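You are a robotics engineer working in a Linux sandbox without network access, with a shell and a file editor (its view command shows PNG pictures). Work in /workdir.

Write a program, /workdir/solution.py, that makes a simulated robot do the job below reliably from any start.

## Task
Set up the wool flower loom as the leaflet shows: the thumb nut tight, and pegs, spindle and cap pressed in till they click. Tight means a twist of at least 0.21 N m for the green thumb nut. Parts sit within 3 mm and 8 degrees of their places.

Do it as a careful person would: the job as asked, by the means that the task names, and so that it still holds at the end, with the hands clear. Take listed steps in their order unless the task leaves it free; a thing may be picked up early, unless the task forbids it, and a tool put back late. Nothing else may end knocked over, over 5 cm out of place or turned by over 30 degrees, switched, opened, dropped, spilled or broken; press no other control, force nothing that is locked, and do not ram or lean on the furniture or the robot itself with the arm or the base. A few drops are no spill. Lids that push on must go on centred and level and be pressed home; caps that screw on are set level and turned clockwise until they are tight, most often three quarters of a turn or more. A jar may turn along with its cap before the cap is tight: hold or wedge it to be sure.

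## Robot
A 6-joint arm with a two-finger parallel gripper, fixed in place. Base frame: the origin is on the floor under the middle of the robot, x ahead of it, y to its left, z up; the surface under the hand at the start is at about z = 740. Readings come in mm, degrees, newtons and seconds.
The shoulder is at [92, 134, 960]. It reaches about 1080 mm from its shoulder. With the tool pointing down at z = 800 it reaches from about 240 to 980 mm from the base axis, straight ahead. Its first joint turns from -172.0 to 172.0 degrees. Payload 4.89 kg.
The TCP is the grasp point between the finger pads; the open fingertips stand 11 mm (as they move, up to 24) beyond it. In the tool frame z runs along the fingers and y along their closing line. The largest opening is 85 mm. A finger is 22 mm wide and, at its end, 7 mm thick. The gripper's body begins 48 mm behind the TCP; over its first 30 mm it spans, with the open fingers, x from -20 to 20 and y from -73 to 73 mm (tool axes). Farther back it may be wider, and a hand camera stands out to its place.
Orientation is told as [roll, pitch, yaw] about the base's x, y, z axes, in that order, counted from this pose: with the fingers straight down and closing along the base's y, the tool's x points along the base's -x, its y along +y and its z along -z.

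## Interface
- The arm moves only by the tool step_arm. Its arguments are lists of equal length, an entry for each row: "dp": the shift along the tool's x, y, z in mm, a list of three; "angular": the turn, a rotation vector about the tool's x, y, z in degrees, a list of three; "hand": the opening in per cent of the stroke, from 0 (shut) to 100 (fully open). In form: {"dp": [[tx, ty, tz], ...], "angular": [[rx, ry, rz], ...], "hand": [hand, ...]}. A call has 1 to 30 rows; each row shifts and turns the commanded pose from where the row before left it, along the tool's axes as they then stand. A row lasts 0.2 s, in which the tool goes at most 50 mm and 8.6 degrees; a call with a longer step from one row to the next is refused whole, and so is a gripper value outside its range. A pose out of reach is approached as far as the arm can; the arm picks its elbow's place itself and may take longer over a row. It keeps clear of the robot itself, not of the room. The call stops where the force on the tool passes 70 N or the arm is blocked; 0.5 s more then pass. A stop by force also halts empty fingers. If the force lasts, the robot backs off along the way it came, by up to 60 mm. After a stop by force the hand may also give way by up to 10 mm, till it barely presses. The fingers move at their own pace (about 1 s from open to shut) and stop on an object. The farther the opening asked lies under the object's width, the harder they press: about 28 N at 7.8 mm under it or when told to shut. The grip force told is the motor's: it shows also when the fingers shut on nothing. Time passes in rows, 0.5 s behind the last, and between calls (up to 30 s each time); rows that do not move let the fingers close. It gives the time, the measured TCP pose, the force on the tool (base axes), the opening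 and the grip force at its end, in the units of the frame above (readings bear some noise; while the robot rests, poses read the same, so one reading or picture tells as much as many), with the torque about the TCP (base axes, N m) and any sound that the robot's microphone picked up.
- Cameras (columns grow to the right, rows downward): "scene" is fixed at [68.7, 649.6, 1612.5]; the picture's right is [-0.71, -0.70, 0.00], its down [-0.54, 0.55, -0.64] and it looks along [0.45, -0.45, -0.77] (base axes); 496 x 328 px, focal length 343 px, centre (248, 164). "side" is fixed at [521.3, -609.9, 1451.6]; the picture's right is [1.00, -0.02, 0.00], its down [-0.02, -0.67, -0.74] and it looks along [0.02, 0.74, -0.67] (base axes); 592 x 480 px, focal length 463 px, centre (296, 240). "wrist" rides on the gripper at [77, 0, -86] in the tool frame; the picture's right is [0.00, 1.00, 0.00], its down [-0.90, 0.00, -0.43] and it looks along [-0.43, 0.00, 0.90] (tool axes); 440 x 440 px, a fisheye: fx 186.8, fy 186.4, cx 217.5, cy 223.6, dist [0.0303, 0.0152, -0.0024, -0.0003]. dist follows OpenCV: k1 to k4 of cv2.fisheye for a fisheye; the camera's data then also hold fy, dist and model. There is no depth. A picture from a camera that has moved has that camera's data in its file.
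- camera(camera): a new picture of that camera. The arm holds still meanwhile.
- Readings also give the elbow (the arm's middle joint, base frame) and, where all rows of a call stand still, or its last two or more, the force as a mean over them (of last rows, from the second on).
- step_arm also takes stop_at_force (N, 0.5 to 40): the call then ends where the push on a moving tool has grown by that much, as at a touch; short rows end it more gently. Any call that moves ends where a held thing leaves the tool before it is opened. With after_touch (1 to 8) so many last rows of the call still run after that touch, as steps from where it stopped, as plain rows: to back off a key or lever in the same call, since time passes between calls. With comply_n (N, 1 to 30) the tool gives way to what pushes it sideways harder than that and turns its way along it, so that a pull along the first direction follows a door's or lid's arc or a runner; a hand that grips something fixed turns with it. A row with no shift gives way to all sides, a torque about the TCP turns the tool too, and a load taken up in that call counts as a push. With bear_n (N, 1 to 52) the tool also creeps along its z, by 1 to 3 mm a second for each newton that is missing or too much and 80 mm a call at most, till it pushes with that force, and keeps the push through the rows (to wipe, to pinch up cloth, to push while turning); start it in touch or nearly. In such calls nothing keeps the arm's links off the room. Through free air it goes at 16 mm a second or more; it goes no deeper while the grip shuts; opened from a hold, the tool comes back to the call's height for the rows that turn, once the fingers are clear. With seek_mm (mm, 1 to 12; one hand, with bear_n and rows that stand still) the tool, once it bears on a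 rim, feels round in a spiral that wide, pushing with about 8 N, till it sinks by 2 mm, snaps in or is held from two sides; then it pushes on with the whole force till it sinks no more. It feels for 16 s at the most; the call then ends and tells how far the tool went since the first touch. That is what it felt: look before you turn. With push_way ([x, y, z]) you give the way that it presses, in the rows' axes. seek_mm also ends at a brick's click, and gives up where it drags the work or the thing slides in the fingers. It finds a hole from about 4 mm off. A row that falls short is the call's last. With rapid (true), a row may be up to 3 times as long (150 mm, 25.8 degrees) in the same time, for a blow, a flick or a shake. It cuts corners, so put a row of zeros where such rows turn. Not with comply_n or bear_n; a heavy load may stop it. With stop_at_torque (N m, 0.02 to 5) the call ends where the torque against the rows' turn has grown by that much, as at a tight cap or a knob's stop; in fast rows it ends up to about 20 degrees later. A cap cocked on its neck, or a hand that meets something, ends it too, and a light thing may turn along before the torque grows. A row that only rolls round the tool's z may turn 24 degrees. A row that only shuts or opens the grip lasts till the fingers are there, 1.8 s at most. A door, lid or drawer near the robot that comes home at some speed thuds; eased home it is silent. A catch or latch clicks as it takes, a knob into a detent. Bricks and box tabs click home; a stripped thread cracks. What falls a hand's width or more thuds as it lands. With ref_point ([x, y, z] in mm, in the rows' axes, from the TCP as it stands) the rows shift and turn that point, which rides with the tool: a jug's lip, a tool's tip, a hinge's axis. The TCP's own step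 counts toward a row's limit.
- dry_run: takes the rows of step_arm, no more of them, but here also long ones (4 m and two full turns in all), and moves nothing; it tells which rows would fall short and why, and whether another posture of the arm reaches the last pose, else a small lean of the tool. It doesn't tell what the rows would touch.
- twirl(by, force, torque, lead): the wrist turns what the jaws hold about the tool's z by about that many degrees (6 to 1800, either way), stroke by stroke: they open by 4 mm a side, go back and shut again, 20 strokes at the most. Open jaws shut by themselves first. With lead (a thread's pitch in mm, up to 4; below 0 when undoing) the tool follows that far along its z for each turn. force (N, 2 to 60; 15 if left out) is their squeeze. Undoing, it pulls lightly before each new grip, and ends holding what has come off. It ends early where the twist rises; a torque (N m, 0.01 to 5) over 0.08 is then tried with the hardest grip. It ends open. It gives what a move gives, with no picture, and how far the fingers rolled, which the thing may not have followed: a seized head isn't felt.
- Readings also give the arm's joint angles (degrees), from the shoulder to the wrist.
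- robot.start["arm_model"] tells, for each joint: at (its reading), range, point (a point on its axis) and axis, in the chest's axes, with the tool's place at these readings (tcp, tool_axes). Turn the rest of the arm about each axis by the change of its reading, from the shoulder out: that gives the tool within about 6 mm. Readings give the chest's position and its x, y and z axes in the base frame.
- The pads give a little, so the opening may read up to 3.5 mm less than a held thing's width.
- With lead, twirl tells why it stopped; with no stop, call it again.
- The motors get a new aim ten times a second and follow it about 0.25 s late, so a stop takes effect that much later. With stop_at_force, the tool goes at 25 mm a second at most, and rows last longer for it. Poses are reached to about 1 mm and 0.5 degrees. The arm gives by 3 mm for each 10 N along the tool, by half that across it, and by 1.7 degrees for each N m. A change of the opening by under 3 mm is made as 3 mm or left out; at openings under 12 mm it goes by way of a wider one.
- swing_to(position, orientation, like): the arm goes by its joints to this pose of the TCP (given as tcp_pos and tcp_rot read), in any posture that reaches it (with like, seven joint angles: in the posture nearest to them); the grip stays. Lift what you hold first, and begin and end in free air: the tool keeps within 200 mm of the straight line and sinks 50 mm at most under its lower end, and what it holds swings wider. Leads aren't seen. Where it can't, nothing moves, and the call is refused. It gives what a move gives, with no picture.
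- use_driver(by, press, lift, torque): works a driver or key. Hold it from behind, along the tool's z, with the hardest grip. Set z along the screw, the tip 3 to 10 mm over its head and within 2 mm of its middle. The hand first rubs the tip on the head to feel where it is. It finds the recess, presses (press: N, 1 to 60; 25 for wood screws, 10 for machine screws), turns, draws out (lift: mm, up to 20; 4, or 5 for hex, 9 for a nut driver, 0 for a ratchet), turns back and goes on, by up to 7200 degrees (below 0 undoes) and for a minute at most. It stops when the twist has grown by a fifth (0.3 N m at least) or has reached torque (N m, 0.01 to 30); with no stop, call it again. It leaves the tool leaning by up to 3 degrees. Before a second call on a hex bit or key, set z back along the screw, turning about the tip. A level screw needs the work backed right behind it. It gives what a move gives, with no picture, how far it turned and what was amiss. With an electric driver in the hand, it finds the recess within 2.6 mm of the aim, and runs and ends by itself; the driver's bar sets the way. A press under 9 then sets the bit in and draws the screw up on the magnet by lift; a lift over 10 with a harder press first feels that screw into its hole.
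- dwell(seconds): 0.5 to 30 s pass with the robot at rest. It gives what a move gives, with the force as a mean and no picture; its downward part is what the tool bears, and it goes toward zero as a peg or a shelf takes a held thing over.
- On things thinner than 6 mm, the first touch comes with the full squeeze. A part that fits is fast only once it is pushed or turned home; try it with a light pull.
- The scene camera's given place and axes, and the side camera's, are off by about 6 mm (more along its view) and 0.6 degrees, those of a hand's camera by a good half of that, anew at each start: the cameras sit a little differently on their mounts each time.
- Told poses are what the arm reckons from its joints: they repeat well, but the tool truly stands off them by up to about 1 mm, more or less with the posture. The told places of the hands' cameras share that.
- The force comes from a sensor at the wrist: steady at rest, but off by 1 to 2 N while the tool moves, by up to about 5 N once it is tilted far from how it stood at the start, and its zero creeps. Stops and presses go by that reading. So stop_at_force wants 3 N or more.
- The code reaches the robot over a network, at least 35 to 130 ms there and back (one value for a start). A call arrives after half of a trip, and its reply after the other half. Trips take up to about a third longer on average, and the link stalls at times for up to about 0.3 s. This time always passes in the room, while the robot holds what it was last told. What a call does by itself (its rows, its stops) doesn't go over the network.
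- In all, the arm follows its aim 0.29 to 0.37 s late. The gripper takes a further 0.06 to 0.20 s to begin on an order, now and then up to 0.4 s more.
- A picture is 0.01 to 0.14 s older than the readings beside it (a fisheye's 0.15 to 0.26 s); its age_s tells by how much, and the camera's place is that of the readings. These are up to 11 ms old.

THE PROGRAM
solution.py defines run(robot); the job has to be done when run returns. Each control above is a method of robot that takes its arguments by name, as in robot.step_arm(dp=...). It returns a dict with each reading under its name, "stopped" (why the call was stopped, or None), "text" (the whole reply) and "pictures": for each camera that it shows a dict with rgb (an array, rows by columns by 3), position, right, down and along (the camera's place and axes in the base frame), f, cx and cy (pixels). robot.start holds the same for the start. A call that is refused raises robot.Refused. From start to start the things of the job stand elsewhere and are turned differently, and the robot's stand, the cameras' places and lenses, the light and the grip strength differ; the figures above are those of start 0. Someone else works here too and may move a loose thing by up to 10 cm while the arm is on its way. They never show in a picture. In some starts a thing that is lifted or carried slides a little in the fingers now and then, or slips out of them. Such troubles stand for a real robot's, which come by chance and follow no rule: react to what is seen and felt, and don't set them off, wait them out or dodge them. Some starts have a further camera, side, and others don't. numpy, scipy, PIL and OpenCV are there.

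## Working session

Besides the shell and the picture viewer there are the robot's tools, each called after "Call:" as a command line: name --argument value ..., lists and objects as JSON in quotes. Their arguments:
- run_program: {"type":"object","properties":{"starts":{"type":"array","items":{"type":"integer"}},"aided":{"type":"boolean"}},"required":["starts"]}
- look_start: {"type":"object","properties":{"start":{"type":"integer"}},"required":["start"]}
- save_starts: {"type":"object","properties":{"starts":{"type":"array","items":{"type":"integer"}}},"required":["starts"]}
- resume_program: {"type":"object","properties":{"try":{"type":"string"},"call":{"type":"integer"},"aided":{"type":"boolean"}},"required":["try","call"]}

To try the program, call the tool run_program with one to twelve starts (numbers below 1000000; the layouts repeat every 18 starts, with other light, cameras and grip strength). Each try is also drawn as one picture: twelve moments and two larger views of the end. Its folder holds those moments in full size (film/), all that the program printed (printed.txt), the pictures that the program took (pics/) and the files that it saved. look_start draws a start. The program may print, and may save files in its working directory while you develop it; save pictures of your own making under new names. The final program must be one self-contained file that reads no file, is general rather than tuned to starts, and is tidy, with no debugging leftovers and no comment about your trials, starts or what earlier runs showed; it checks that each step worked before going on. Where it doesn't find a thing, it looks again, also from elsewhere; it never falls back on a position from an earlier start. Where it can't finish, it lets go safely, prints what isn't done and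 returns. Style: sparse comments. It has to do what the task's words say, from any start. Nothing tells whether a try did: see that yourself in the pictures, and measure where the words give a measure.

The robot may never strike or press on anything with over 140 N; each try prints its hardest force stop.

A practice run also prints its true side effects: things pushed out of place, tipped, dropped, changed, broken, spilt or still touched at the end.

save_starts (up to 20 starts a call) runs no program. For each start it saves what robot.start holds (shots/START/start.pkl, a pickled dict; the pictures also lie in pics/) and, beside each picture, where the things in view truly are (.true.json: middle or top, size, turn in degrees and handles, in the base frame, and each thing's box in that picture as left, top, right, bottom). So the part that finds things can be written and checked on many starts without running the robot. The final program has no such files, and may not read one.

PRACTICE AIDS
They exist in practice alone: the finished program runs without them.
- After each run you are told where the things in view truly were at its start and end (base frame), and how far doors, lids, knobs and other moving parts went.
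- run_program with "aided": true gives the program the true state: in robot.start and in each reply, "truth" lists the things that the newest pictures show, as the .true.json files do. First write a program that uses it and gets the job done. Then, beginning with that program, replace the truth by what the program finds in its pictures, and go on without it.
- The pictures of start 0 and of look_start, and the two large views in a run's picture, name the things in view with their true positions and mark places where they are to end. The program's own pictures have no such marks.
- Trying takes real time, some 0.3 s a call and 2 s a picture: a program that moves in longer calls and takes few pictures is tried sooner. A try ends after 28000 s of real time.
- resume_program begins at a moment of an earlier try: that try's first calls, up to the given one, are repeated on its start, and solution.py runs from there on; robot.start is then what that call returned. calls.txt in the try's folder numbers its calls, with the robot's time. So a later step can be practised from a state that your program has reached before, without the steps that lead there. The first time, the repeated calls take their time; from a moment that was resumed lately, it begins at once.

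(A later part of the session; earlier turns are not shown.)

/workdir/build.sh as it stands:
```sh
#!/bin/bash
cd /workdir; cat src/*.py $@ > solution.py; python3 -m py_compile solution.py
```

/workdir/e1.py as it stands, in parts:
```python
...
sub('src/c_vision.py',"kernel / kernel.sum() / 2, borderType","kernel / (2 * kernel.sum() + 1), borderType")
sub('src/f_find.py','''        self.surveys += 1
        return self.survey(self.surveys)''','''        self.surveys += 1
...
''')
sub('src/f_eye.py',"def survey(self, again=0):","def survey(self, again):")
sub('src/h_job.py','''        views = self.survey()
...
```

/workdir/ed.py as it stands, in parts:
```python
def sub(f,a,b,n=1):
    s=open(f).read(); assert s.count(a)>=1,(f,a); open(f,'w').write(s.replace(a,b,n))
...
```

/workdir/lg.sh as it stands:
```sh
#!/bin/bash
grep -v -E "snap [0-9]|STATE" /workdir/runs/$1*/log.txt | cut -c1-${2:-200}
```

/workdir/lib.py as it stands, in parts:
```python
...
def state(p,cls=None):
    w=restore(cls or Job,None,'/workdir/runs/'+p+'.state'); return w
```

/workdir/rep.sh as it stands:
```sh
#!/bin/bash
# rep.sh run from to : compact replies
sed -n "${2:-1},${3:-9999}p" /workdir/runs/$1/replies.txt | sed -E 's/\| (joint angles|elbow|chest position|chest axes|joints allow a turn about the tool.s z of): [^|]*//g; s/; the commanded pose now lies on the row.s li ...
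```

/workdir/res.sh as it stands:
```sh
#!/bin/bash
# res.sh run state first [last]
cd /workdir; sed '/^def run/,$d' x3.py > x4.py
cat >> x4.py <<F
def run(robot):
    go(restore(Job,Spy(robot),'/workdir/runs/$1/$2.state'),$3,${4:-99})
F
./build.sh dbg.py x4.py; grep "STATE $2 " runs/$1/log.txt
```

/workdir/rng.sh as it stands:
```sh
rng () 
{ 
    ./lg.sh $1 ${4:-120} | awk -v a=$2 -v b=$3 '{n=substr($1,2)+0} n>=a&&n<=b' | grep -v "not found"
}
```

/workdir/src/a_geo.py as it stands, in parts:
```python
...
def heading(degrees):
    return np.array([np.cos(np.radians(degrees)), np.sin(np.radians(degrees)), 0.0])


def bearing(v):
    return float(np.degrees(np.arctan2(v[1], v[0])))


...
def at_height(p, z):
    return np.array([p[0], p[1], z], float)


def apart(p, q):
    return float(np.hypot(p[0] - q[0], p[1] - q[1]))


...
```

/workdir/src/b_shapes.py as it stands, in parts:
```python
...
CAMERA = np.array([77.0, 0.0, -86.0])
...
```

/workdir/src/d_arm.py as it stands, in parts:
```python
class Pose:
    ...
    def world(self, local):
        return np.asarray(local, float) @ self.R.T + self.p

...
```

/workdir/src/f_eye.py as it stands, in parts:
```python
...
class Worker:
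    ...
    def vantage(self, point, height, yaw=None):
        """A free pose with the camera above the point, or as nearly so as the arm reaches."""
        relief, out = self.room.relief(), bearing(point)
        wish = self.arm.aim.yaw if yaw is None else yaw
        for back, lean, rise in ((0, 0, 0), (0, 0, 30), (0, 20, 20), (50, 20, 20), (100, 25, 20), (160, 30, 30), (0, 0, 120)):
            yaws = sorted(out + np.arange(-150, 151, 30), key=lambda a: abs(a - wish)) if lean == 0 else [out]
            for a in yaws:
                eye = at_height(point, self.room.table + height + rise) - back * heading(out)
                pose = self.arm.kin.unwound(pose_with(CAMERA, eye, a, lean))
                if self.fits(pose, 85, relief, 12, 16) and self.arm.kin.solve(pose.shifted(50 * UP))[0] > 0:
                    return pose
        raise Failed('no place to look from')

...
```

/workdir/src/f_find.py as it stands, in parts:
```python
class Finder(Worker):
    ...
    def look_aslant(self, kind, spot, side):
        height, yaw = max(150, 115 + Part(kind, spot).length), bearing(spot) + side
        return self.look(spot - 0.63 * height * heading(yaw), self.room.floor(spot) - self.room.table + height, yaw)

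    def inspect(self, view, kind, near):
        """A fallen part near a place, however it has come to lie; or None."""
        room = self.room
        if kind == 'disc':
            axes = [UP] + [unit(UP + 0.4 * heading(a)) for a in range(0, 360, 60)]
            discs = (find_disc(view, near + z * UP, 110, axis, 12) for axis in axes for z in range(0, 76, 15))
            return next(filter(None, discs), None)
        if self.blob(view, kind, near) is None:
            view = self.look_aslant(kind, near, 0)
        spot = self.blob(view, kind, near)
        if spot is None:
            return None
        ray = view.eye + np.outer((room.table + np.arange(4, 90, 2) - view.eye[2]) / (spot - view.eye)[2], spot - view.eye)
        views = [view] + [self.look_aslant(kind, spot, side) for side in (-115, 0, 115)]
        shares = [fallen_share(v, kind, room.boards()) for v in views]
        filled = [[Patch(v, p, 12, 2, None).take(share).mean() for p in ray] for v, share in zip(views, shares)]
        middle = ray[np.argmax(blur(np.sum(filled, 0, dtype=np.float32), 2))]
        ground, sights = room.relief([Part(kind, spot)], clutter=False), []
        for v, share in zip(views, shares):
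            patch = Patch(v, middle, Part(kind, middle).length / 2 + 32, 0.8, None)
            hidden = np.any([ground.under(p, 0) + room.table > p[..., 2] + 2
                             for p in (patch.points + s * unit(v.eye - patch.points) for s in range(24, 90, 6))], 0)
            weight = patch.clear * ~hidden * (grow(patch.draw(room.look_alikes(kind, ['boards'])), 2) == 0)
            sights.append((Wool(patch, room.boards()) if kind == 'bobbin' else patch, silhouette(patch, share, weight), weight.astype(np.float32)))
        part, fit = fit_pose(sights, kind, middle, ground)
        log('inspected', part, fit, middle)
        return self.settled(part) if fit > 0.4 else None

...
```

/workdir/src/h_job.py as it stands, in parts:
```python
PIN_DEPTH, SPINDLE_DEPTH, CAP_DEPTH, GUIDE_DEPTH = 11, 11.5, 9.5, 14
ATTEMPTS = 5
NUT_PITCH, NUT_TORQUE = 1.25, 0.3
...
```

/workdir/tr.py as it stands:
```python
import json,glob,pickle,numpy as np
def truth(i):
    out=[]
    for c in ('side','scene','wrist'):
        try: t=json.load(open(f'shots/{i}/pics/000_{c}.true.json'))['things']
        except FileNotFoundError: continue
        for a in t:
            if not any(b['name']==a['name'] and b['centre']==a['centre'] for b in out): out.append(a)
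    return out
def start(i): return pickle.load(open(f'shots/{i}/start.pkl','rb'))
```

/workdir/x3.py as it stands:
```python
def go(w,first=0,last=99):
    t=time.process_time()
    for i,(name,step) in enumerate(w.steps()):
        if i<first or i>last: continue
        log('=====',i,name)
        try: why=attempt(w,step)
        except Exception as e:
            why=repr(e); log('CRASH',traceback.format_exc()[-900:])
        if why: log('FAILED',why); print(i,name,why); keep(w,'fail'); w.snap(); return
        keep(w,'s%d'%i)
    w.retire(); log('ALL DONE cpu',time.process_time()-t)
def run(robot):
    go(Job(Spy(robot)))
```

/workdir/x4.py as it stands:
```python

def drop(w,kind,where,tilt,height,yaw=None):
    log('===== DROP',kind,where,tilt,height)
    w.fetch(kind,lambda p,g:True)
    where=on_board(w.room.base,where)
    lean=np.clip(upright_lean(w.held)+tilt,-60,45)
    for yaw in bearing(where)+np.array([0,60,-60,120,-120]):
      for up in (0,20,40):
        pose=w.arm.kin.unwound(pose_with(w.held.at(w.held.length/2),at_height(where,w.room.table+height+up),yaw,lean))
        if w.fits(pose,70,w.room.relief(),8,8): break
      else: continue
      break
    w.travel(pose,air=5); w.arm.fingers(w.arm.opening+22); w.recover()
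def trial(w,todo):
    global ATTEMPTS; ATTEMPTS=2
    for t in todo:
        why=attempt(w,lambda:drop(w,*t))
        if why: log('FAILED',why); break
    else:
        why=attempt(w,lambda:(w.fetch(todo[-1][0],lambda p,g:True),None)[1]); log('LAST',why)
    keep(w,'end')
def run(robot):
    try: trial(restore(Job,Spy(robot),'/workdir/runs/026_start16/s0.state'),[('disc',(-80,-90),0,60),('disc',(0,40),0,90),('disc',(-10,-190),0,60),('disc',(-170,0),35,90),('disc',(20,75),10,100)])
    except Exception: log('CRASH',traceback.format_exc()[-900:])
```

```bash
cd /workdir; . ./rng.sh; grep STATE runs/038_start109/log.txt; rng 038_start109 470 700 170 | head -70
```

```text
[32] STATE s0 call 32
[51] STATE s1 call 51
[83] STATE s2 call 83
[152] STATE s3 call 152
[194] STATE s4 call 194
[222] STATE s5 call 222
[263] STATE s6 call 263
[306] STATE s7 call 306
[331] STATE s8 call 331
[373] STATE s9 call 373
[415] STATE s10 call 415
[481] STATE s11 call 481
[528] STATE fail call 528
[472] push 5 [-0.54, 0.03, 11.44] 
[473] push 15 [-0.08, 0.19, 12.81] snap
[479] rests [-0.09, -0.28, -0.4]
[480] pressed [0.31, -0.18, -0.4] snap
[481] ===== 12 the bobbin
[484] found bobbin 0.84 [618.86, 825.41] 0.95 739.6
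[484] fetch ('bobbin', [618.86, 825.41, 739.6], [0.0, 0.0, 1.0], 0.0) True None (53.14, 24.0, 64, 48)
[486] still bobbin [0.0, 0.5] 0.8
[490] gripped bobbin 48 47.2 22.5 [0.09, 0.1, -0.21]
[492] FAULT the arm was stopped on its way: stopped in row 4: the held thing left the tool; the commanded pose is now the measured one 
[497] FAULT no place to look from 
[520] FAULT no place to look from 
[524] FAULT no place to look from 
[528] FAULT no place to look from 
[528] FAILED no place to look from
```

```bash
cd /workdir; cat src/e_room.py
```

```text
GRID_ORIGIN, GRID_SHAPE = np.array([200.0, -560.0]), (950, 1620)
# Small parts on the map: the height at which their outline lies, and their full height.
CLUTTER = {'yellow': (7, 16), 'orange': (7, 16), 'spindle': (9, 26), 'nut': (11, 17), 'cap': (10, 21)}
ROAM = 100
LABEL = {kind: i + 1 for i, kind in enumerate(CLUTTER)}


def cells_of(points):
    return np.clip(np.round(np.asarray(points)[..., :2] - GRID_ORIGIN).astype(int), 0, np.array(GRID_SHAPE) - 1)


def stamp(raster, points, value):
    hull = cv2.convexHull(np.round((points[:, 1::-1] - GRID_ORIGIN[::-1]) * 16).astype(np.int32))
    cv2.fillConvexPoly(raster, hull, float(value), cv2.LINE_8, 4)


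def white_share(view):
    table = np.median(view.light[(view.share('table') > 0.9) & (view.clear > 0)])
    return view.share('grey') * np.clip(view.light / table * 4 - 2.2, 0, 1).astype(np.float32)


def flat_disc(radius, z):
    return lambda x, y, yaw: [circle(np.array([x, y, z]), UP, radius)]


def holes_in_view(view, name, pose):
    """A board's holes that the view looks steeply into."""
    holes = [(GUIDE_HOLE, 5.8), (SPINDLE_HOLE, 4.4)] if name == 'base' else [(xy, 4.0) for xy in BLOCK_HOLES]
    holes = [(xy, radius, on_board(pose, xy)) for xy, radius in holes]
    return [h for h in holes if unit(view.eye - h[2])[2] > 0.72 and Patch(view, h[2], 8, 2).clear.min() > 0.9]


def holes_seen(view, name, pose, search):
    spots = [(xy, dark_spot(view, place, radius, search)) for xy, radius, place in holes_in_view(view, name, pose)]
    return [(xy, spot) for xy, spot in spots if spot is not None]


class Room:
    """Where things were last seen."""

    def __init__(self):
        self.table = 740.0
        self.base = self.block = self.leaflet = None
        self.big = {}
        self.fitted = []
        self.labels = np.zeros(GRID_SHAPE, np.uint8)
        self.top = None

    def boards(self):
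        return [board(pose, size)[0] for pose, size in ((self.base, BASE_SIZE), (self.block, BLOCK_SIZE)) if pose is not None]

    def solids(self, without=()):
        """All that is known by its shape."""
        pieces = [] if 'boards' in without else self.boards()
        if self.base is not None:
            for xy, radius, height in ((BOLT, 4, BOLT_HEIGHT), (BOLT + INDEX_RADIUS * heading(INDEX_ANGLE)[:2], 3, 13)):
                pieces.append(np.vstack([circle(on_board(self.base, xy, z), UP, radius) for z in (0, height)]))
        for part in list(self.big.values()) + self.fitted:
            if part.kind not in without:
                pieces += part.shape()
        return pieces

    def floor(self, place):
        """The height of the level surface at a place."""
        discs = [part.shape()[0] for part in self.fitted if part.kind == 'disc']
        tops = [piece[:, 2].max() for piece in self.boards() + discs
                if cv2.pointPolygonTest(cv2.convexHull(piece[:, :2].astype(np.float32)), (float(place[0]), float(place[1])), False) > 0]
        return max(tops, default=self.table)

    def look_alikes(self, kind, without=()):
        """Known things that show in this kind's colour."""
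        if kind in ('spindle', 'bobbin'):
            return self.solids([kind, *without]) + self.leaflet_pieces()
        pieces = self.solids(['boards', 'disc'] + ['guide'] * (kind == 'guide')) + self.leaflet_pieces()
        for part in list(self.big.values()) + self.fitted:
            if part.kind == 'disc' and part not in self.fitted:
                pieces += part.shape()
            elif part.kind == 'disc':
                pieces += part.shape()[1:] + [circle(part.ring(r, a), UP, 10) for _, r, a in RINGS]
        return pieces

    def add(self, part):
        if part.kind in LABEL:
            self.labels[self.footprint(part.shape(), 0)] = LABEL[part.kind]
        else:
            self.big[part.kind] = part

    def remove(self, part):
        self.big.pop(part.kind, None)
        self.labels[self.footprint(part.shape(), 3)] = 0
        if part.kind not in PEGS:
            self.labels[self.labels == LABEL.get(part.kind, 0)] = 0

    def shift_up(self, by):
        self.table += by
        for pose in (self.base, self.block, self.leaflet):
            if pose is not None:
                pose[2] += by

    def leaflet_pieces(self):
        if self.leaflet is None:
            return []
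        half = LEAFLET_WIDTH / 2 + 10
        steps = [box((depth - 6, LEAFLET_DEPTH), (-half, half), (0, min(2 * depth + 30, LEAFLET_HEIGHT)))
                 for depth in range(0, 135, 15)]
        return [s @ turn(UP, self.leaflet[3]).T + self.leaflet[:3] for s in steps]

    def roaming(self):
        """The room that tall loose parts may have been moved into unseen."""
        return [np.vstack([circle(part.at(s), UP, ROAM + np.ptp(part.shape()[0][:, 0]) / 2) for s in (0, part.length)])
                for part in self.big.values()]

    def relief(self, without=(), extra=(), clutter=True):
        """Heights of all that stands on the table, less some loose parts."""
        heights = np.zeros(GRID_SHAPE, np.float32)
        gone = [part.kind for part in without if part.kind not in PEGS]
        for piece in sorted([*self.solids(gone), *self.leaflet_pieces(), *extra], key=lambda p: p[:, 2].max()):
            stamp(heights, piece, piece[:, 2].max() - self.table)
        tops = [0] + [top * (clutter and kind not in gone) for kind, (_, top) in CLUTTER.items()]
        small = np.array(tops, np.float32)[self.labels]
        for part in without:
            small[self.footprint(part.shape(), 3.5)] = 0
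        return Relief(np.maximum(heights, small), self.table)

    @staticmethod
    def footprint(pieces, margin):
        mask = np.zeros(GRID_SHAPE, np.float32)
        for piece in pieces:
            stamp(mask, piece, 1)
        return grow(mask, margin) > 0

    def spots(self, kind):
        """Places where something of this part's colour lies, the likeliest first."""
        count, _, stats, middles = cv2.connectedComponentsWithStats((self.labels == LABEL[kind]).astype(np.uint8))
        order = sorted(range(1, count), key=lambda i: -stats[i, cv2.CC_STAT_AREA])
        return [at_height(middles[i, ::-1] + GRID_ORIGIN, self.table) for i in order if stats[i, cv2.CC_STAT_AREA] > 45]

    def mosaic(self, views, image, z, hiding=()):
        """One level picture of the table from several views."""
        total = seen = 0
        for view in views:
            patch = Patch(view, [680, 250, z], (360, 720), 2.5)
            weight = patch.clear * unit(view.eye - patch.points)[..., 2] ** 8 * (1 - grow(patch.draw(hiding), 4))
            total, seen = total + weight, seen + weight * patch.take(image(view))
        return patch, (seen / (total + 1e-9)).astype(np.float32), (total > 0.002).astype(np.float32)

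    def find_board(self, name, views):
        size = BASE_SIZE if name == 'base' else BLOCK_SIZE
        z = self.table + size[2]
        setattr(self, name, None)
        patch, wood, known = self.mosaic(views, lambda v: v.share('wood'), z, self.leaflet_pieces())
        taken = grow(patch.draw([b[1::2] for b in self.boards()]), 4)
        score, x, y, yaw = best_match(patch, lambda x, y, a: board([x, y, z, a], (*size[:2], 0)),
                                      range(-90, 90, 3), wood * (1 - taken), known)
        if score > 0.45:
            setattr(self, name, np.array([x, y, z, yaw]))
            self.fit_board(name, sorted(views, key=lambda v: apart(v.eye, (x, y)))[:2])
            ways = [getattr(self, name), getattr(self, name) + [0, 0, 0, 180]]
            setattr(self, name, max(ways, key=lambda p: sum(len(holes_seen(v, name, p, 14)) for v in views)))

    def track_block(self, view):
        """Renews the loose block's pose from its holes; False if it should be in view and is not there."""
        if self.block is None:
            return True
        seen = holes_seen(view, 'block', self.block, 9)
        if len(seen) < 4:
            return len(seen) > 1 or len(holes_in_view(view, 'block', self.block)) < 6

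        def misfit(x):
            return np.concatenate([(on_board([x[0], x[1], 0, x[2]], xy) - spot)[:2] for xy, spot in seen])

        self.block[[0, 1, 3]] = least_squares(misfit, self.block[[0, 1, 3]], loss='soft_l1').x
        return True

    def read_survey(self, views):
        self.labels[:] = 0
        patch, green, known = self.mosaic(views, lambda v: v.share('table'), self.table)
        green = cv2.morphologyEx((green * known > 0.7).astype(np.uint8), cv2.MORPH_OPEN, disk(6)) > 0
        self.top = self.footprint([patch.points[green]], 0) | (False if self.top is None else self.top)
        self.find_leaflet(views)
        if self.base is None:
            self.block = None
            self.find_board('base', views)
        self.find_board('block', views)
        if self.block is not None:
            self.track_block(min(views, key=lambda v: apart(v.eye, self.block)))
        mounted = [part.kind for part in self.fitted]
        for kind, image, radius, height, least in (('disc', white_share, 66, DISC_THICK, 0.15),
                                                   ('bobbin', lambda v: part_share(v, 'bobbin'), 23, 60, 0.3),
                                                   ('guide', lambda v: v.share('blue'), 7, 68, 0.0)):
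            self.big.pop(kind, None)
            if kind not in mounted:
                patch, seen, known = self.mosaic(views, image, self.table + height, self.leaflet_pieces())
                allowed = ~self.footprint(self.leaflet_pieces() + (self.boards() if kind == 'bobbin' else []), 1)
                allowed &= ndimage.minimum_filter(self.top, 2 * radius)
                if kind == 'bobbin' and 'disc' in self.big:
                    allowed &= ~self.footprint(self.big['disc'].shape(), 1)
                score, x, y, _ = best_match(patch, flat_disc(radius, self.table + height), [0], seen, known,
                                            allowed[tuple(np.moveaxis(cells_of(patch.points), -1, 0))])
                if score > least:
                    foot = [x, y, self.table + GUIDE_IN_BLOCK * (kind == 'guide')]
                    self.big[kind] = Part(kind, foot, UP, heading(self.guide_yaw()))
        nearest = np.zeros(GRID_SHAPE, np.float32)
        for view in views:
            self.read_clutter(view, 1.25, nearest)

    def guide_yaw(self):
        return 90.0 if self.block is None else self.block[3] + 90

    def find_leaflet(self, views):
        """Finds its lower edge: a white strip with the table in front of it and at both ends."""
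        patch, white, known = self.mosaic(views, white_share, self.table)
        green = self.mosaic(views, lambda v: v.share('table'), self.table)[1]
        half, best = LEAFLET_WIDTH / 2, 2.0
        across, along = 2.5 * np.mgrid[-80:81, -100:101]
        for yaw in range(-36, 37, 2):
            c, s, _ = heading(yaw)
            depth, side = c * across + s * along, np.abs(c * along - s * across)
            zones = ((white, 0, 20, 0, half), (green, -30, -5, 0, half), (green, -5, 15, half + 8, half + 35))
            kernels = [(depth > a) & (depth < b) & (side >= low) & (side < high) for _, a, b, low, high in zones]
            score = sum(cv2.filter2D(zone[0] * known, -1, (k / k.sum()).astype(np.float32)) for zone, k in zip(zones, kernels))
            cell = np.unravel_index(np.argmax(score), score.shape)
            if score[cell] > best:
                best, self.leaflet = score[cell], np.array([*patch.point(cell), yaw])

    def fit_board(self, name, views):
        """Fits a board's outline from its last pose."""
        pose, size = getattr(self, name), BASE_SIZE if name == 'base' else BLOCK_SIZE
        other = [b for b in self.boards() if apart(b.mean(0), pose) > 1] + self.solids(['boards'])
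        sights = []
        for view in views:
            patch = Patch(view, pose[:3], np.hypot(*size[:2]) / 2 + 15, 1.5)
            parts = sum(patch.share(c) for c in ('orange', 'yellow', 'red', 'blue'))
            steep = unit(view.eye - patch.points)[..., 2] > 0.5
            weight = patch.clear * steep * (1 - np.clip(grow(patch.draw(other) + parts, 2), 0, 1))
            sights.append((patch, patch.share('wood'), weight))
        (x, y, yaw), _ = fit_outline(sights, lambda x, y, a: board([x, y, pose[2], a], size), pose[[0, 1, 3]], (1.2, 1.2, 0.8), 0.5)
        setattr(self, name, np.array([x, y, pose[2], yaw]))

    def read_clutter(self, view, cone, nearest=None):
        """Renews the map of small parts where the view looks down steeply enough."""
        radius = cone * (view.eye[2] - self.table)
        middle = np.round(view.eye[:2])
        found, sure = 0, None
        for kind, (level, _) in CLUTTER.items():
            patch = Patch(view, at_height(middle, self.table + level), radius, 1.0)
            hidden = grow(patch.draw(self.solids() + self.leaflet_pieces()), 1 + radius / 70 if kind == 'spindle' else 1) > 0
            mask = (patch.share(COLOUR_OF[kind]) > 0.5) & (patch.clear > 0.9)
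            if kind == 'spindle':
                mask = cv2.morphologyEx((mask & ~hidden & (grow(found > 0, 2) == 0)).astype(np.uint8), cv2.MORPH_OPEN, disk(2.5)) > 0
            else:
                mask &= grow(patch.draw(self.look_alikes(kind)), 1 + radius / 100) == 0
                mask = cv2.morphologyEx(mask.astype(np.uint8), cv2.MORPH_OPEN, disk(1.5)) > 0
            found = np.where(mask, LABEL[kind], found)
            sure = ~hidden & (patch.clear > 0.9) if sure is None else sure
        steep = unit(view.eye - patch.points)[..., 2]
        cells = tuple(np.moveaxis(cells_of(patch.points), -1, 0))
        renew = (sure | (found > 0)) & (steep > 1 / np.hypot(1, cone))
        if nearest is not None:
            renew &= steep > nearest[cells]
            nearest[cells] = np.where(renew, steep, nearest[cells])
        self.labels[cells] = np.where(renew & self.top[cells], found, self.labels[cells])


class Relief:
    """Heights above the table, for checking what the hand would touch."""

    def __init__(self, heights, table):
        self.table = table
        self.grown = {0: heights}

    def under(self, points, margin):
        if margin not in self.grown:
            kernel = disk(margin) if margin < 7 else np.ones((2 * margin + 1,) * 2, np.uint8)
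            self.grown[margin] = cv2.dilate(self.grown[0], kernel)
        cells = cells_of(points)
        return self.grown[margin][cells[..., 0], cells[..., 1]]

    def gap(self, points, margin, ground=True):
        """The least height of the points above what lies within margin of them."""
        under = self.under(points, margin)
        gaps = points[:, 2] - self.table - under
        return float(np.min(gaps if ground else gaps[under > 0], initial=1e3))
```

```bash
cd /workdir; cat lib.py | head -60; ./rep.sh 038_start109 488 500 | cut -c1-400
```

```text
import glob
for _f in sorted(glob.glob('/workdir/src/*.py')): exec(compile(open(_f).read(),_f,'exec'))
exec(open('/workdir/dv.py').read())
from tr import *
np.set_printoptions(precision=2,suppress=True,linewidth=160)
import sys
exec(open('/workdir/dbg.py').read().replace("Worker.snap=snap",""))
def log(*a): print(*[_f(x) for x in a])
def state(p,cls=None):
    w=restore(cls or Job,None,'/workdir/runs/'+p+'.state'); return w
[488] step_arm {} 3 75.29411764705883 | 1193.8 | pos: [615.9, 820.2, 791.2] | rot: [0.1, -24.0, 53.1] | force: [0.3, -0.2, 1.0] | mean force: [0.0, -0.2, 0.92] | torque: [0.01, 0.04, 0.04] | opening: 64.4 | ff: 0.1 
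[489] step_arm {} 2 75.29411764705883 | 1194.9 | pos: [615.2, 821.1, 791.2] | rot: [0.1, -24.0, 53.1] | force: [0.2, -0.4, 1.3] | torque: [0.01, 0.03, 0.02] | opening: 64.4 | ff: 0.1 
[490] step_arm {} 3 0.0 | 1196.6 | pos: [615.5, 820.9, 791.2] | rot: [-0.2, -24.0, 53.3] | force: [-0.3, -1.0, 1.1] | mean force: [-0.32, -0.82, 1.16] | torque: [0.12, -0.03, 0.02] | opening: 47.2 | ff: 22.5 
[491] step_arm {} 8 0.0 | 1198.9 | pos: [615.6, 820.7, 829.5] | rot: [-0.2, -24.0, 53.3] | force: [-0.4, -0.9, 0.5] | mean force: [-0.53, -0.9, 0.39] | torque: [0.09, -0.05, 0.0] | opening: 47.2 | ff: 23.2 
[492] step_arm {} 29 0.0 | 1200.4 | pos: [618.5, 793.4, 878.9] | rot: [-0.1, -23.9, 51.6] | force: [0.0, -0.1, 0.7] | torque: [-0.01, 0.01, 0.01] | opening: 0.0 | ff: 10.0 | stopped in row 4: the held thing left the tool; the commanded pose is now the measured one
[493] step_arm {} 3 0.0 | 1201.7 | pos: [618.6, 793.4, 879.1] | rot: [-0.2, -23.8, 51.6] | force: [0.2, -0.6, 0.4] | mean force: [0.09, -0.54, 0.86] | torque: [0.09, 0.04, 0.02] | opening: 0.0 | ff: 18.5 
[494] step_arm {} 3 23.529411764705884 | 1203.4 | pos: [618.6, 793.4, 879.1] | rot: [-0.2, -23.8, 51.6] | force: [-0.2, -0.9, 0.6] | mean force: [0.1, -0.65, 0.82] | torque: [0.13, -0.01, 0.02] | opening: 20.0 | ff: 0.0 
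[495] step_arm {} 6 23.529411764705884 | 1205.2 | pos: [618.8, 793.3, 918.6] | rot: [-0.2, -23.8, 51.6] | force: [-0.6, -0.3, 0.6] | torque: [0.04, -0.08, -0.05] | opening: 20.0 | ff: 0.0 
[496] step_arm {} 4 100.0 | 1206.8 | pos: [591.0, 757.5, 963.4] | rot: [-0.1, -30.0, 52.0] | force: [-0.7, -0.7, 0.7] | mean force: [-0.72, -1.21, 0.95] | torque: [0.07, -0.08, -0.03] | opening: 85.2 | ff: 0.1 
[497] camera {'camera': 'wrist'} 0 0 | 
[498] step_arm {} 3 100.0 | 1208.4 | pos: [591.1, 757.6, 963.3] | rot: [-0.1, -30.0, 52.0] | force: [-0.5, -0.8, 0.4] | mean force: [-0.41, -0.76, 0.6] | torque: [0.1, -0.09, -0.01] | opening: 85.2 | ff: 0.1 
[499] step_arm {} 6 100.0 | 1210.3 | pos: [591.1, 757.3, 1003.1] | rot: [-0.1, -30.0, 52.0] | force: [-0.1, -0.7, 0.7] | torque: [0.09, 0.0, -0.01] | opening: 85.2 | ff: 0.0 
[500] step_arm {} 14 100.0 | 1213.8 | pos: [691.8, 333.4, 882.2] | rot: [0.1, -0.1, 52.9] | force: [0.8, -0.3, 0.6] | mean force: [0.48, -0.61, 0.47] | torque: [0.04, 0.11, -0.01] | opening: 85.2 | ff: 0.0 
```

```bash
cd /workdir; cat > t9.py <<'E'
from lib import *
w=state('038_start109/s11')
print(w.room.leaflet, w.room.base, w.room.block)
t=w.room.top
xs,ys=np.nonzero(t); print(xs.min()+200,xs.max()+200,ys.min()-560,ys.max()-560)
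def test(spot,h,yaw=None):
    try:
        p=w.vantage(spot,h,yaw); return '%d/%d'%(p.lean,apart(p.world(CAMERA),spot))
    except Failed: return 'X'
for spot in ([619,825],[700,820],[560,870],[450,860],[450,-380],[700,-380],[420,200],[380,134],[760,600]):
    spot=at_height(spot,w.room.table)
    r=[test(spot,h) for h in (150,190,230)]
    for side in (-115,-65,0,65,115):
        height,yaw=175,bearing(spot)+side
        r.append(test(spot-0.63*height*heading(yaw),height,yaw))
    print(spot,round(np.hypot(*spot[:2])),r)
E
python3 t9.py
```

```text
[865.  402.5 739.6  -4. ] [654.26 351.64 761.6    0.06] [581.17  68.66 759.6   -2.48]
320 1040 -300 900
[619.  825.  739.6] 1031 ['30/160', '30/160', '30/160', '30/160', '0/0', '0/0', '0/0', '30/159']
[700.  820.  739.6] 1078 ['30/160', '30/160', '30/160', 'X', '30/159', '0/0', '30/160', 'X']
[560.  870.  739.6] 1035 ['30/160', '30/160', '30/160', 'X', '0/0', '0/0', '0/0', '30/160']
[450.  860.  739.6] 971 ['0/0', '0/0', '0/0', '30/160', '0/0', '0/0', '0/0', '30/160']
[ 450.  -380.   739.6] 589 ['0/0', '0/0', '0/0', '0/0', '0/0', '0/0', '0/0', '0/0']
[ 700.  -380.   739.6] 796 ['0/0', '0/0', '0/0', '0/0', '0/0', '0/0', '0/0', '0/0']
[420.  200.  739.6] 465 ['0/0', '0/0', '0/0', '0/0', '0/0', '0/0', '0/0', '0/0']
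[380.  134.  739.6] 403 ['0/0', '0/0', '0/0', '0/0', '0/0', '0/0', '0/0', '0/0']
[760.  600.  739.6] 968 ['0/0', '0/0', '0/0', '25/100', '0/0', '0/0', '0/0', '25/99']
```

```bash
cd /workdir; cat ed.py; python3 - <<'E'
from ed import *
sub('src/f_eye.py',"""        for back, lean, rise in ((0, 0, 0), (0, 0, 30), (0, 20, 20), (50, 20, 20), (100, 25, 20), (160, 30, 30), (0, 0, 120)):
""","""        for back, lean, rise in ((0, 0, 0), (0, 0, 30), (0, 20, 20), (50, 20, 20), (100, 25, 20), (160, 30, 30), (0, 0, 120),
                                 (110, 0, 20), (160, 0, 20), (220, 30, 30), (300, 35, 30), (400, 35, 60), (300, 0, 120)):
""")
sub('src/f_find.py',"""        views = [view] + [self.look_aslant(kind, spot, side) for side in (-115, 0, 115)]
""","""        wide = 115 if np.hypot(*spot[:2]) < 930 else 65
        views = [view] + [self.look_aslant(kind, spot, side) for side in (-wide, 0, wide)]
""")
E
python3 t9.py; ./res.sh 038_start109 s11 12
```

```text
def sub(f,a,b,n=1):
    s=open(f).read(); assert s.count(a)>=1,(f,a); open(f,'w').write(s.replace(a,b,n))
def cut(f,a,b,new):
    s=open(f).read(); i=s.index(a); j=s.index(b,i) if b else len(s); open(f,'w').write(s[:i]+new+s[j:])
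[865.  402.5 739.6  -4. ] [654.26 351.64 761.6    0.06] [581.17  68.66 759.6   -2.48]
320 1040 -300 900
[619.  825.  739.6] 1031 ['30/160', '30/160', '30/160', '30/160', '0/0', '0/0', '0/0', '30/159']
[700.  820.  739.6] 1078 ['30/160', '30/160', '30/160', '0/160', '30/159', '0/0', '30/160', '0/160']
[560.  870.  739.6] 1035 ['30/160', '30/160', '30/160', '0/110', '0/0', '0/0', '0/0', '30/160']
[450.  860.  739.6] 971 ['0/0', '0/0', '0/0', '30/160', '0/0', '0/0', '0/0', '30/160']
[ 450.  -380.   739.6] 589 ['0/0', '0/0', '0/0', '0/0', '0/0', '0/0', '0/0', '0/0']
[ 700.  -380.   739.6] 796 ['0/0', '0/0', '0/0', '0/0', '0/0', '0/0', '0/0', '0/0']
[420.  200.  739.6] 465 ['0/0', '0/0', '0/0', '0/0', '0/0', '0/0', '0/0', '0/0']
[380.  134.  739.6] 403 ['0/0', '0/0', '0/0', '0/0', '0/0', '0/0', '0/0', '0/0']
[760.  600.  739.6] 968 ['0/0', '0/0', '0/0', '25/100', '0/0', '0/0', '0/0', '25/99']
[481] STATE s11 call 481
```

Call:
resume_program --try "038_start109" --call 481

```text
start 109: the program ran to its end; ended at 1464 s after 122 calls; force stops 0; side effects: none; picture: runs/039_start109/film.png
truly, at the start (base frame, mm): white petal disc middle [423.0, 600.0, 755.0], turned -15.0 degrees; orange wool bobbin middle [620.0, 825.0, 770.0], turned -70.0 degrees; blue yarn guide middle [622.0, 25.0, 782.0], turned -93.0 degrees; green thumb nut middle [801.0, 700.0, 748.0], turned -24.0 degrees; orange loom peg middle [600.0, -69.0, 747.0], turned 128.0 degrees; orange loom peg middle [747.0, 159.0, 747.0], turned 161.0 degrees; orange loom peg middle [752.0, 369.0, 747.0], turned 171.0 degrees; orange loom peg middle [745.0, 204.0, 747.0], turned -29.0 degrees; yellow loom peg middle [497.0, -17.0, 747.0], turned -53.0 degrees; yellow loom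 peg middle [530.0, 170.0, 747.0], turned 70.0 degrees; yellow loom peg middle [550.0, 315.0, 747.0], turned -130.0 degrees; yellow loom peg middle [535.0, 207.0, 747.0], turned -61.0 degrees; wooden spindle middle [589.0, -169.0, 750.0], turned -98.0 degrees; red spindle cap middle [775.0, 37.0, 750.0], turned -3.0 degrees; peg block middle [582.0, 69.0, 750.0], turned -93.0 degrees
truly, at the end (base frame, mm): white petal disc middle [655.0, 405.0, 777.0], turned -90.0 degrees; orange wool bobbin middle [680.0, 246.0, 797.0], turned 100.0 degrees; blue yarn guide middle [610.0, 295.0, 782.0], turned -90.0 degrees; green thumb nut middle [655.0, 405.0, 800.0], turned -65.0 degrees; orange loom peg middle [713.0, 405.0, 793.0], turned -44.0 degrees; orange loom peg middle [655.0, 463.0, 793.0], turned 119.0 degrees; orange loom peg middle [655.0, 347.0, 793.0], turned -108.0 degrees; orange loom peg middle [597.0, 405.0, 793.0], turned 166.0 degrees; yellow loom peg middle [622.0, 372.0, 785.0], turned -67.0 degrees; yellow loom peg middle [688.0, 439.0, 785.0], turned 114.0 degrees; yellow loom peg middle [688.0, 372.0, 785.0], turned 172.0 degrees; yellow loom peg middle [621.0, 439.0, 785.0], turned 129.0 degrees; wooden spindle middle [680.0, 245.0, 794.0], turned 61.0 degrees; red spindle cap middle [680.0, 245.0, 839.0], turned -7.0 degrees; peg block middle [582.0, 69.0, 750.0], turned -93.0 degrees; leaflet middle [960.0, 394.0, 873.0], turned -93.0 degrees
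```

```bash
cd /workdir; . ./rng.sh; rng 039 470 700 170 | head -70; ./build.sh dbg.py x3.py
```

```text
[481] ===== 12 the bobbin
[484] found bobbin 0.85 [618.84, 825.36] 0.96 739.6
[484] fetch ('bobbin', [618.84, 825.36, 739.6], [0.0, 0.0, 1.0], 0.0) True None (53.14, 24.0, 64, 48)
[486] still bobbin [-0.5, 0.5] 0.82
[489] gripped bobbin 48 47.2 22.9 [0.32, 0.35, 0.19]
[491] FAULT the arm was stopped on its way: stopped in row 4: the held thing left the tool; the commanded pose is now the measured one 
[502] poses [(0.908, [-0.42, -0.91, 0.05]), (0.906, [0.42, 0.91, -0.05]), (0.766, [-0.14, -0.59, -0.79]), (0.768, [0.18, 0.57, 0.8]), (0.906, [0.42, 0.91, -0.05]), (0.908
[502] inspected ('bobbin', [651.64, 903.63, 760.72], [-0.417, -0.908, 0.045], 154.9) 0.91 [640.82, 880.02, 761.6]
[502] fetch ('bobbin', [651.64, 903.63, 762.22], [-0.417, -0.908, 0.045], 154.9) False 42.4 (0.0, -45.0, 54, 48)
[504] still bobbin [1.5, 1.0] 0.71
[508] gripped bobbin 48 46.4 22.8 [0.22, -0.41, 0.04]
[522] poses [(0.949, [-0.0, 0.0, -1.0]), (0.949, [0.0, -0.0, 1.0]), (0.948, [0.0, 0.01, -1.0]), (0.949, [0.0, -0.0, 1.0]), (0.949, [0.0, -0.0, 1.0]), (0.949, [0.0, -0.0, 
[522] inspected ('bobbin', [481.11, 700.69, 798.74], [-0.001, 0.002, -1.0], -94.0) 0.95 [482.1, 701.16, 743.6]
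[522] fetch ('bobbin', [481.07, 700.74, 739.6], [0.0, 0.0, 1.0], -94.0) True None (55.53, 0.0, 64, 48)
[525] still bobbin [-0.5, 0.5] 0.81
[529] gripped bobbin 48 46.8 22.5 [-0.07, -0.34, -0.17]
[531] FAULT the arm was stopped on its way: stopped in row 10: the held thing left the tool; the commanded pose is now the measured one 
[542] poses [(0.939, [-0.01, 0.01, -1.0]), (0.939, [0.01, -0.01, 1.0]), (0.939, [-0.01, 0.01, -1.0]), (0.939, [0.01, -0.01, 1.0]), (0.668, [-0.15, 0.95, 0.29]), (0.939, [
[542] inspected ('bobbin', [542.7, 545.17, 798.89], [-0.006, 0.007, -1.0], -91.7) 0.94 [545.06, 538.15, 757.6]
[542] fetch ('bobbin', [542.52, 545.37, 739.6], [0.0, 0.0, 1.0], -91.7) True None (45.15, 0.0, 64, 48)
[544] still bobbin [-0.5, 0.5] 0.85
[548] gripped bobbin 48 46.8 22.7 [-0.42, -0.37, 0.23]
[554] push 5 [-0.4, -0.41, 71.4] 
[555] push 6 [-0.4, -0.41, 71.4] 
[557] ===== 13 the cap
[559] found cap 0.8 [773.75, 38.26] 0.93 739.6
[559] fetch ('cap', [773.75, 38.26, 739.6], [0.0, 0.0, 1.0], 0.0) True None (2.83, 0.0, 42, 26)
[561] still cap [0.5, 0.5] 0.71
[565] gripped cap 26 25.6 22.9 [-0.35, -0.06, 0.08]
[570] push 5 [-0.03, 0.34, 8.1] 
[571] push 15 [-0.41, 0.35, 12.2] snap
[577] rests [0.01, -0.28, 0.2]
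[578] pressed [0.41, -0.08, 0.2] snap
[579] ===== 14 the guide
[581] hole [609.32, 296.6, 761.6] [609.38, 296.14, 761.6]
[583] found guide 0.57 621.65 25.37 87.5 0.82 87.41
[583] fetch ('guide', [621.65, 25.37, 747.6], [0.0, 0.0, 1.0], 87.5) True None (-2.5, 0.0, 26, 10)
[585] still guide [-1.0, 1.0] 0.31
[589] gripped guide 10 10.0 23.3 [0.05, 0.03, -0.31]
[593] push 5 [0.11, 0.4, 13.8] 
[594] push 10 [0.01, 0.4, 13.8] 
[600] rests [0.12, -0.44, -0.1]
[601] pressed [0.02, 0.26, -0.1] 
[603] ALL DONE cpu 24.31
```

View /workdir/runs/039_start109/film.png

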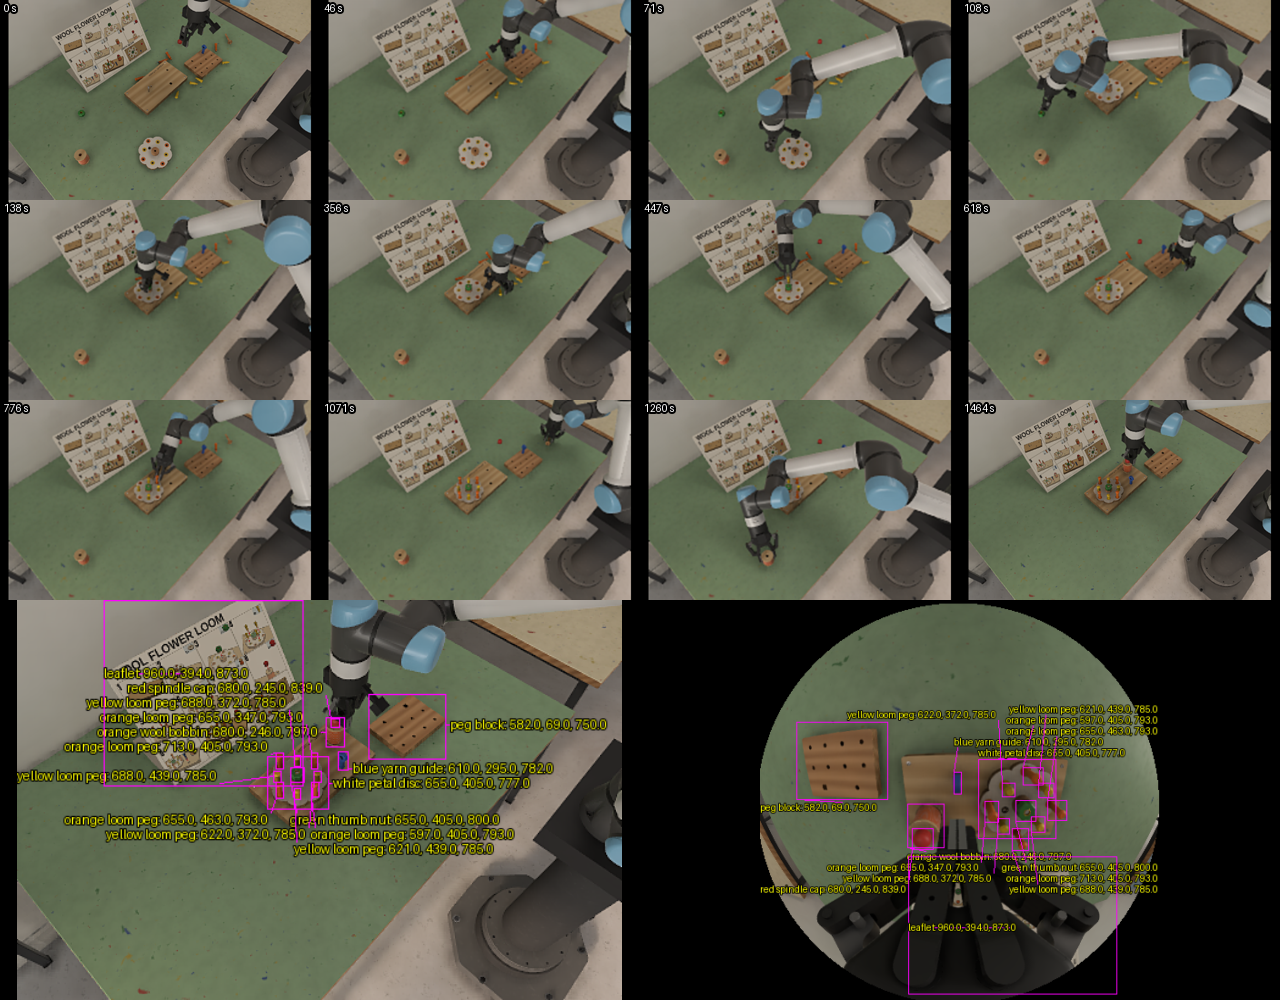

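```bash
cd /workdir; sed -i 's/^ATTEMPTS = 5/ATTEMPTS = 8/' src/h_job.py; ./build.sh dbg.py x3.py
```

```text
(no output)
```

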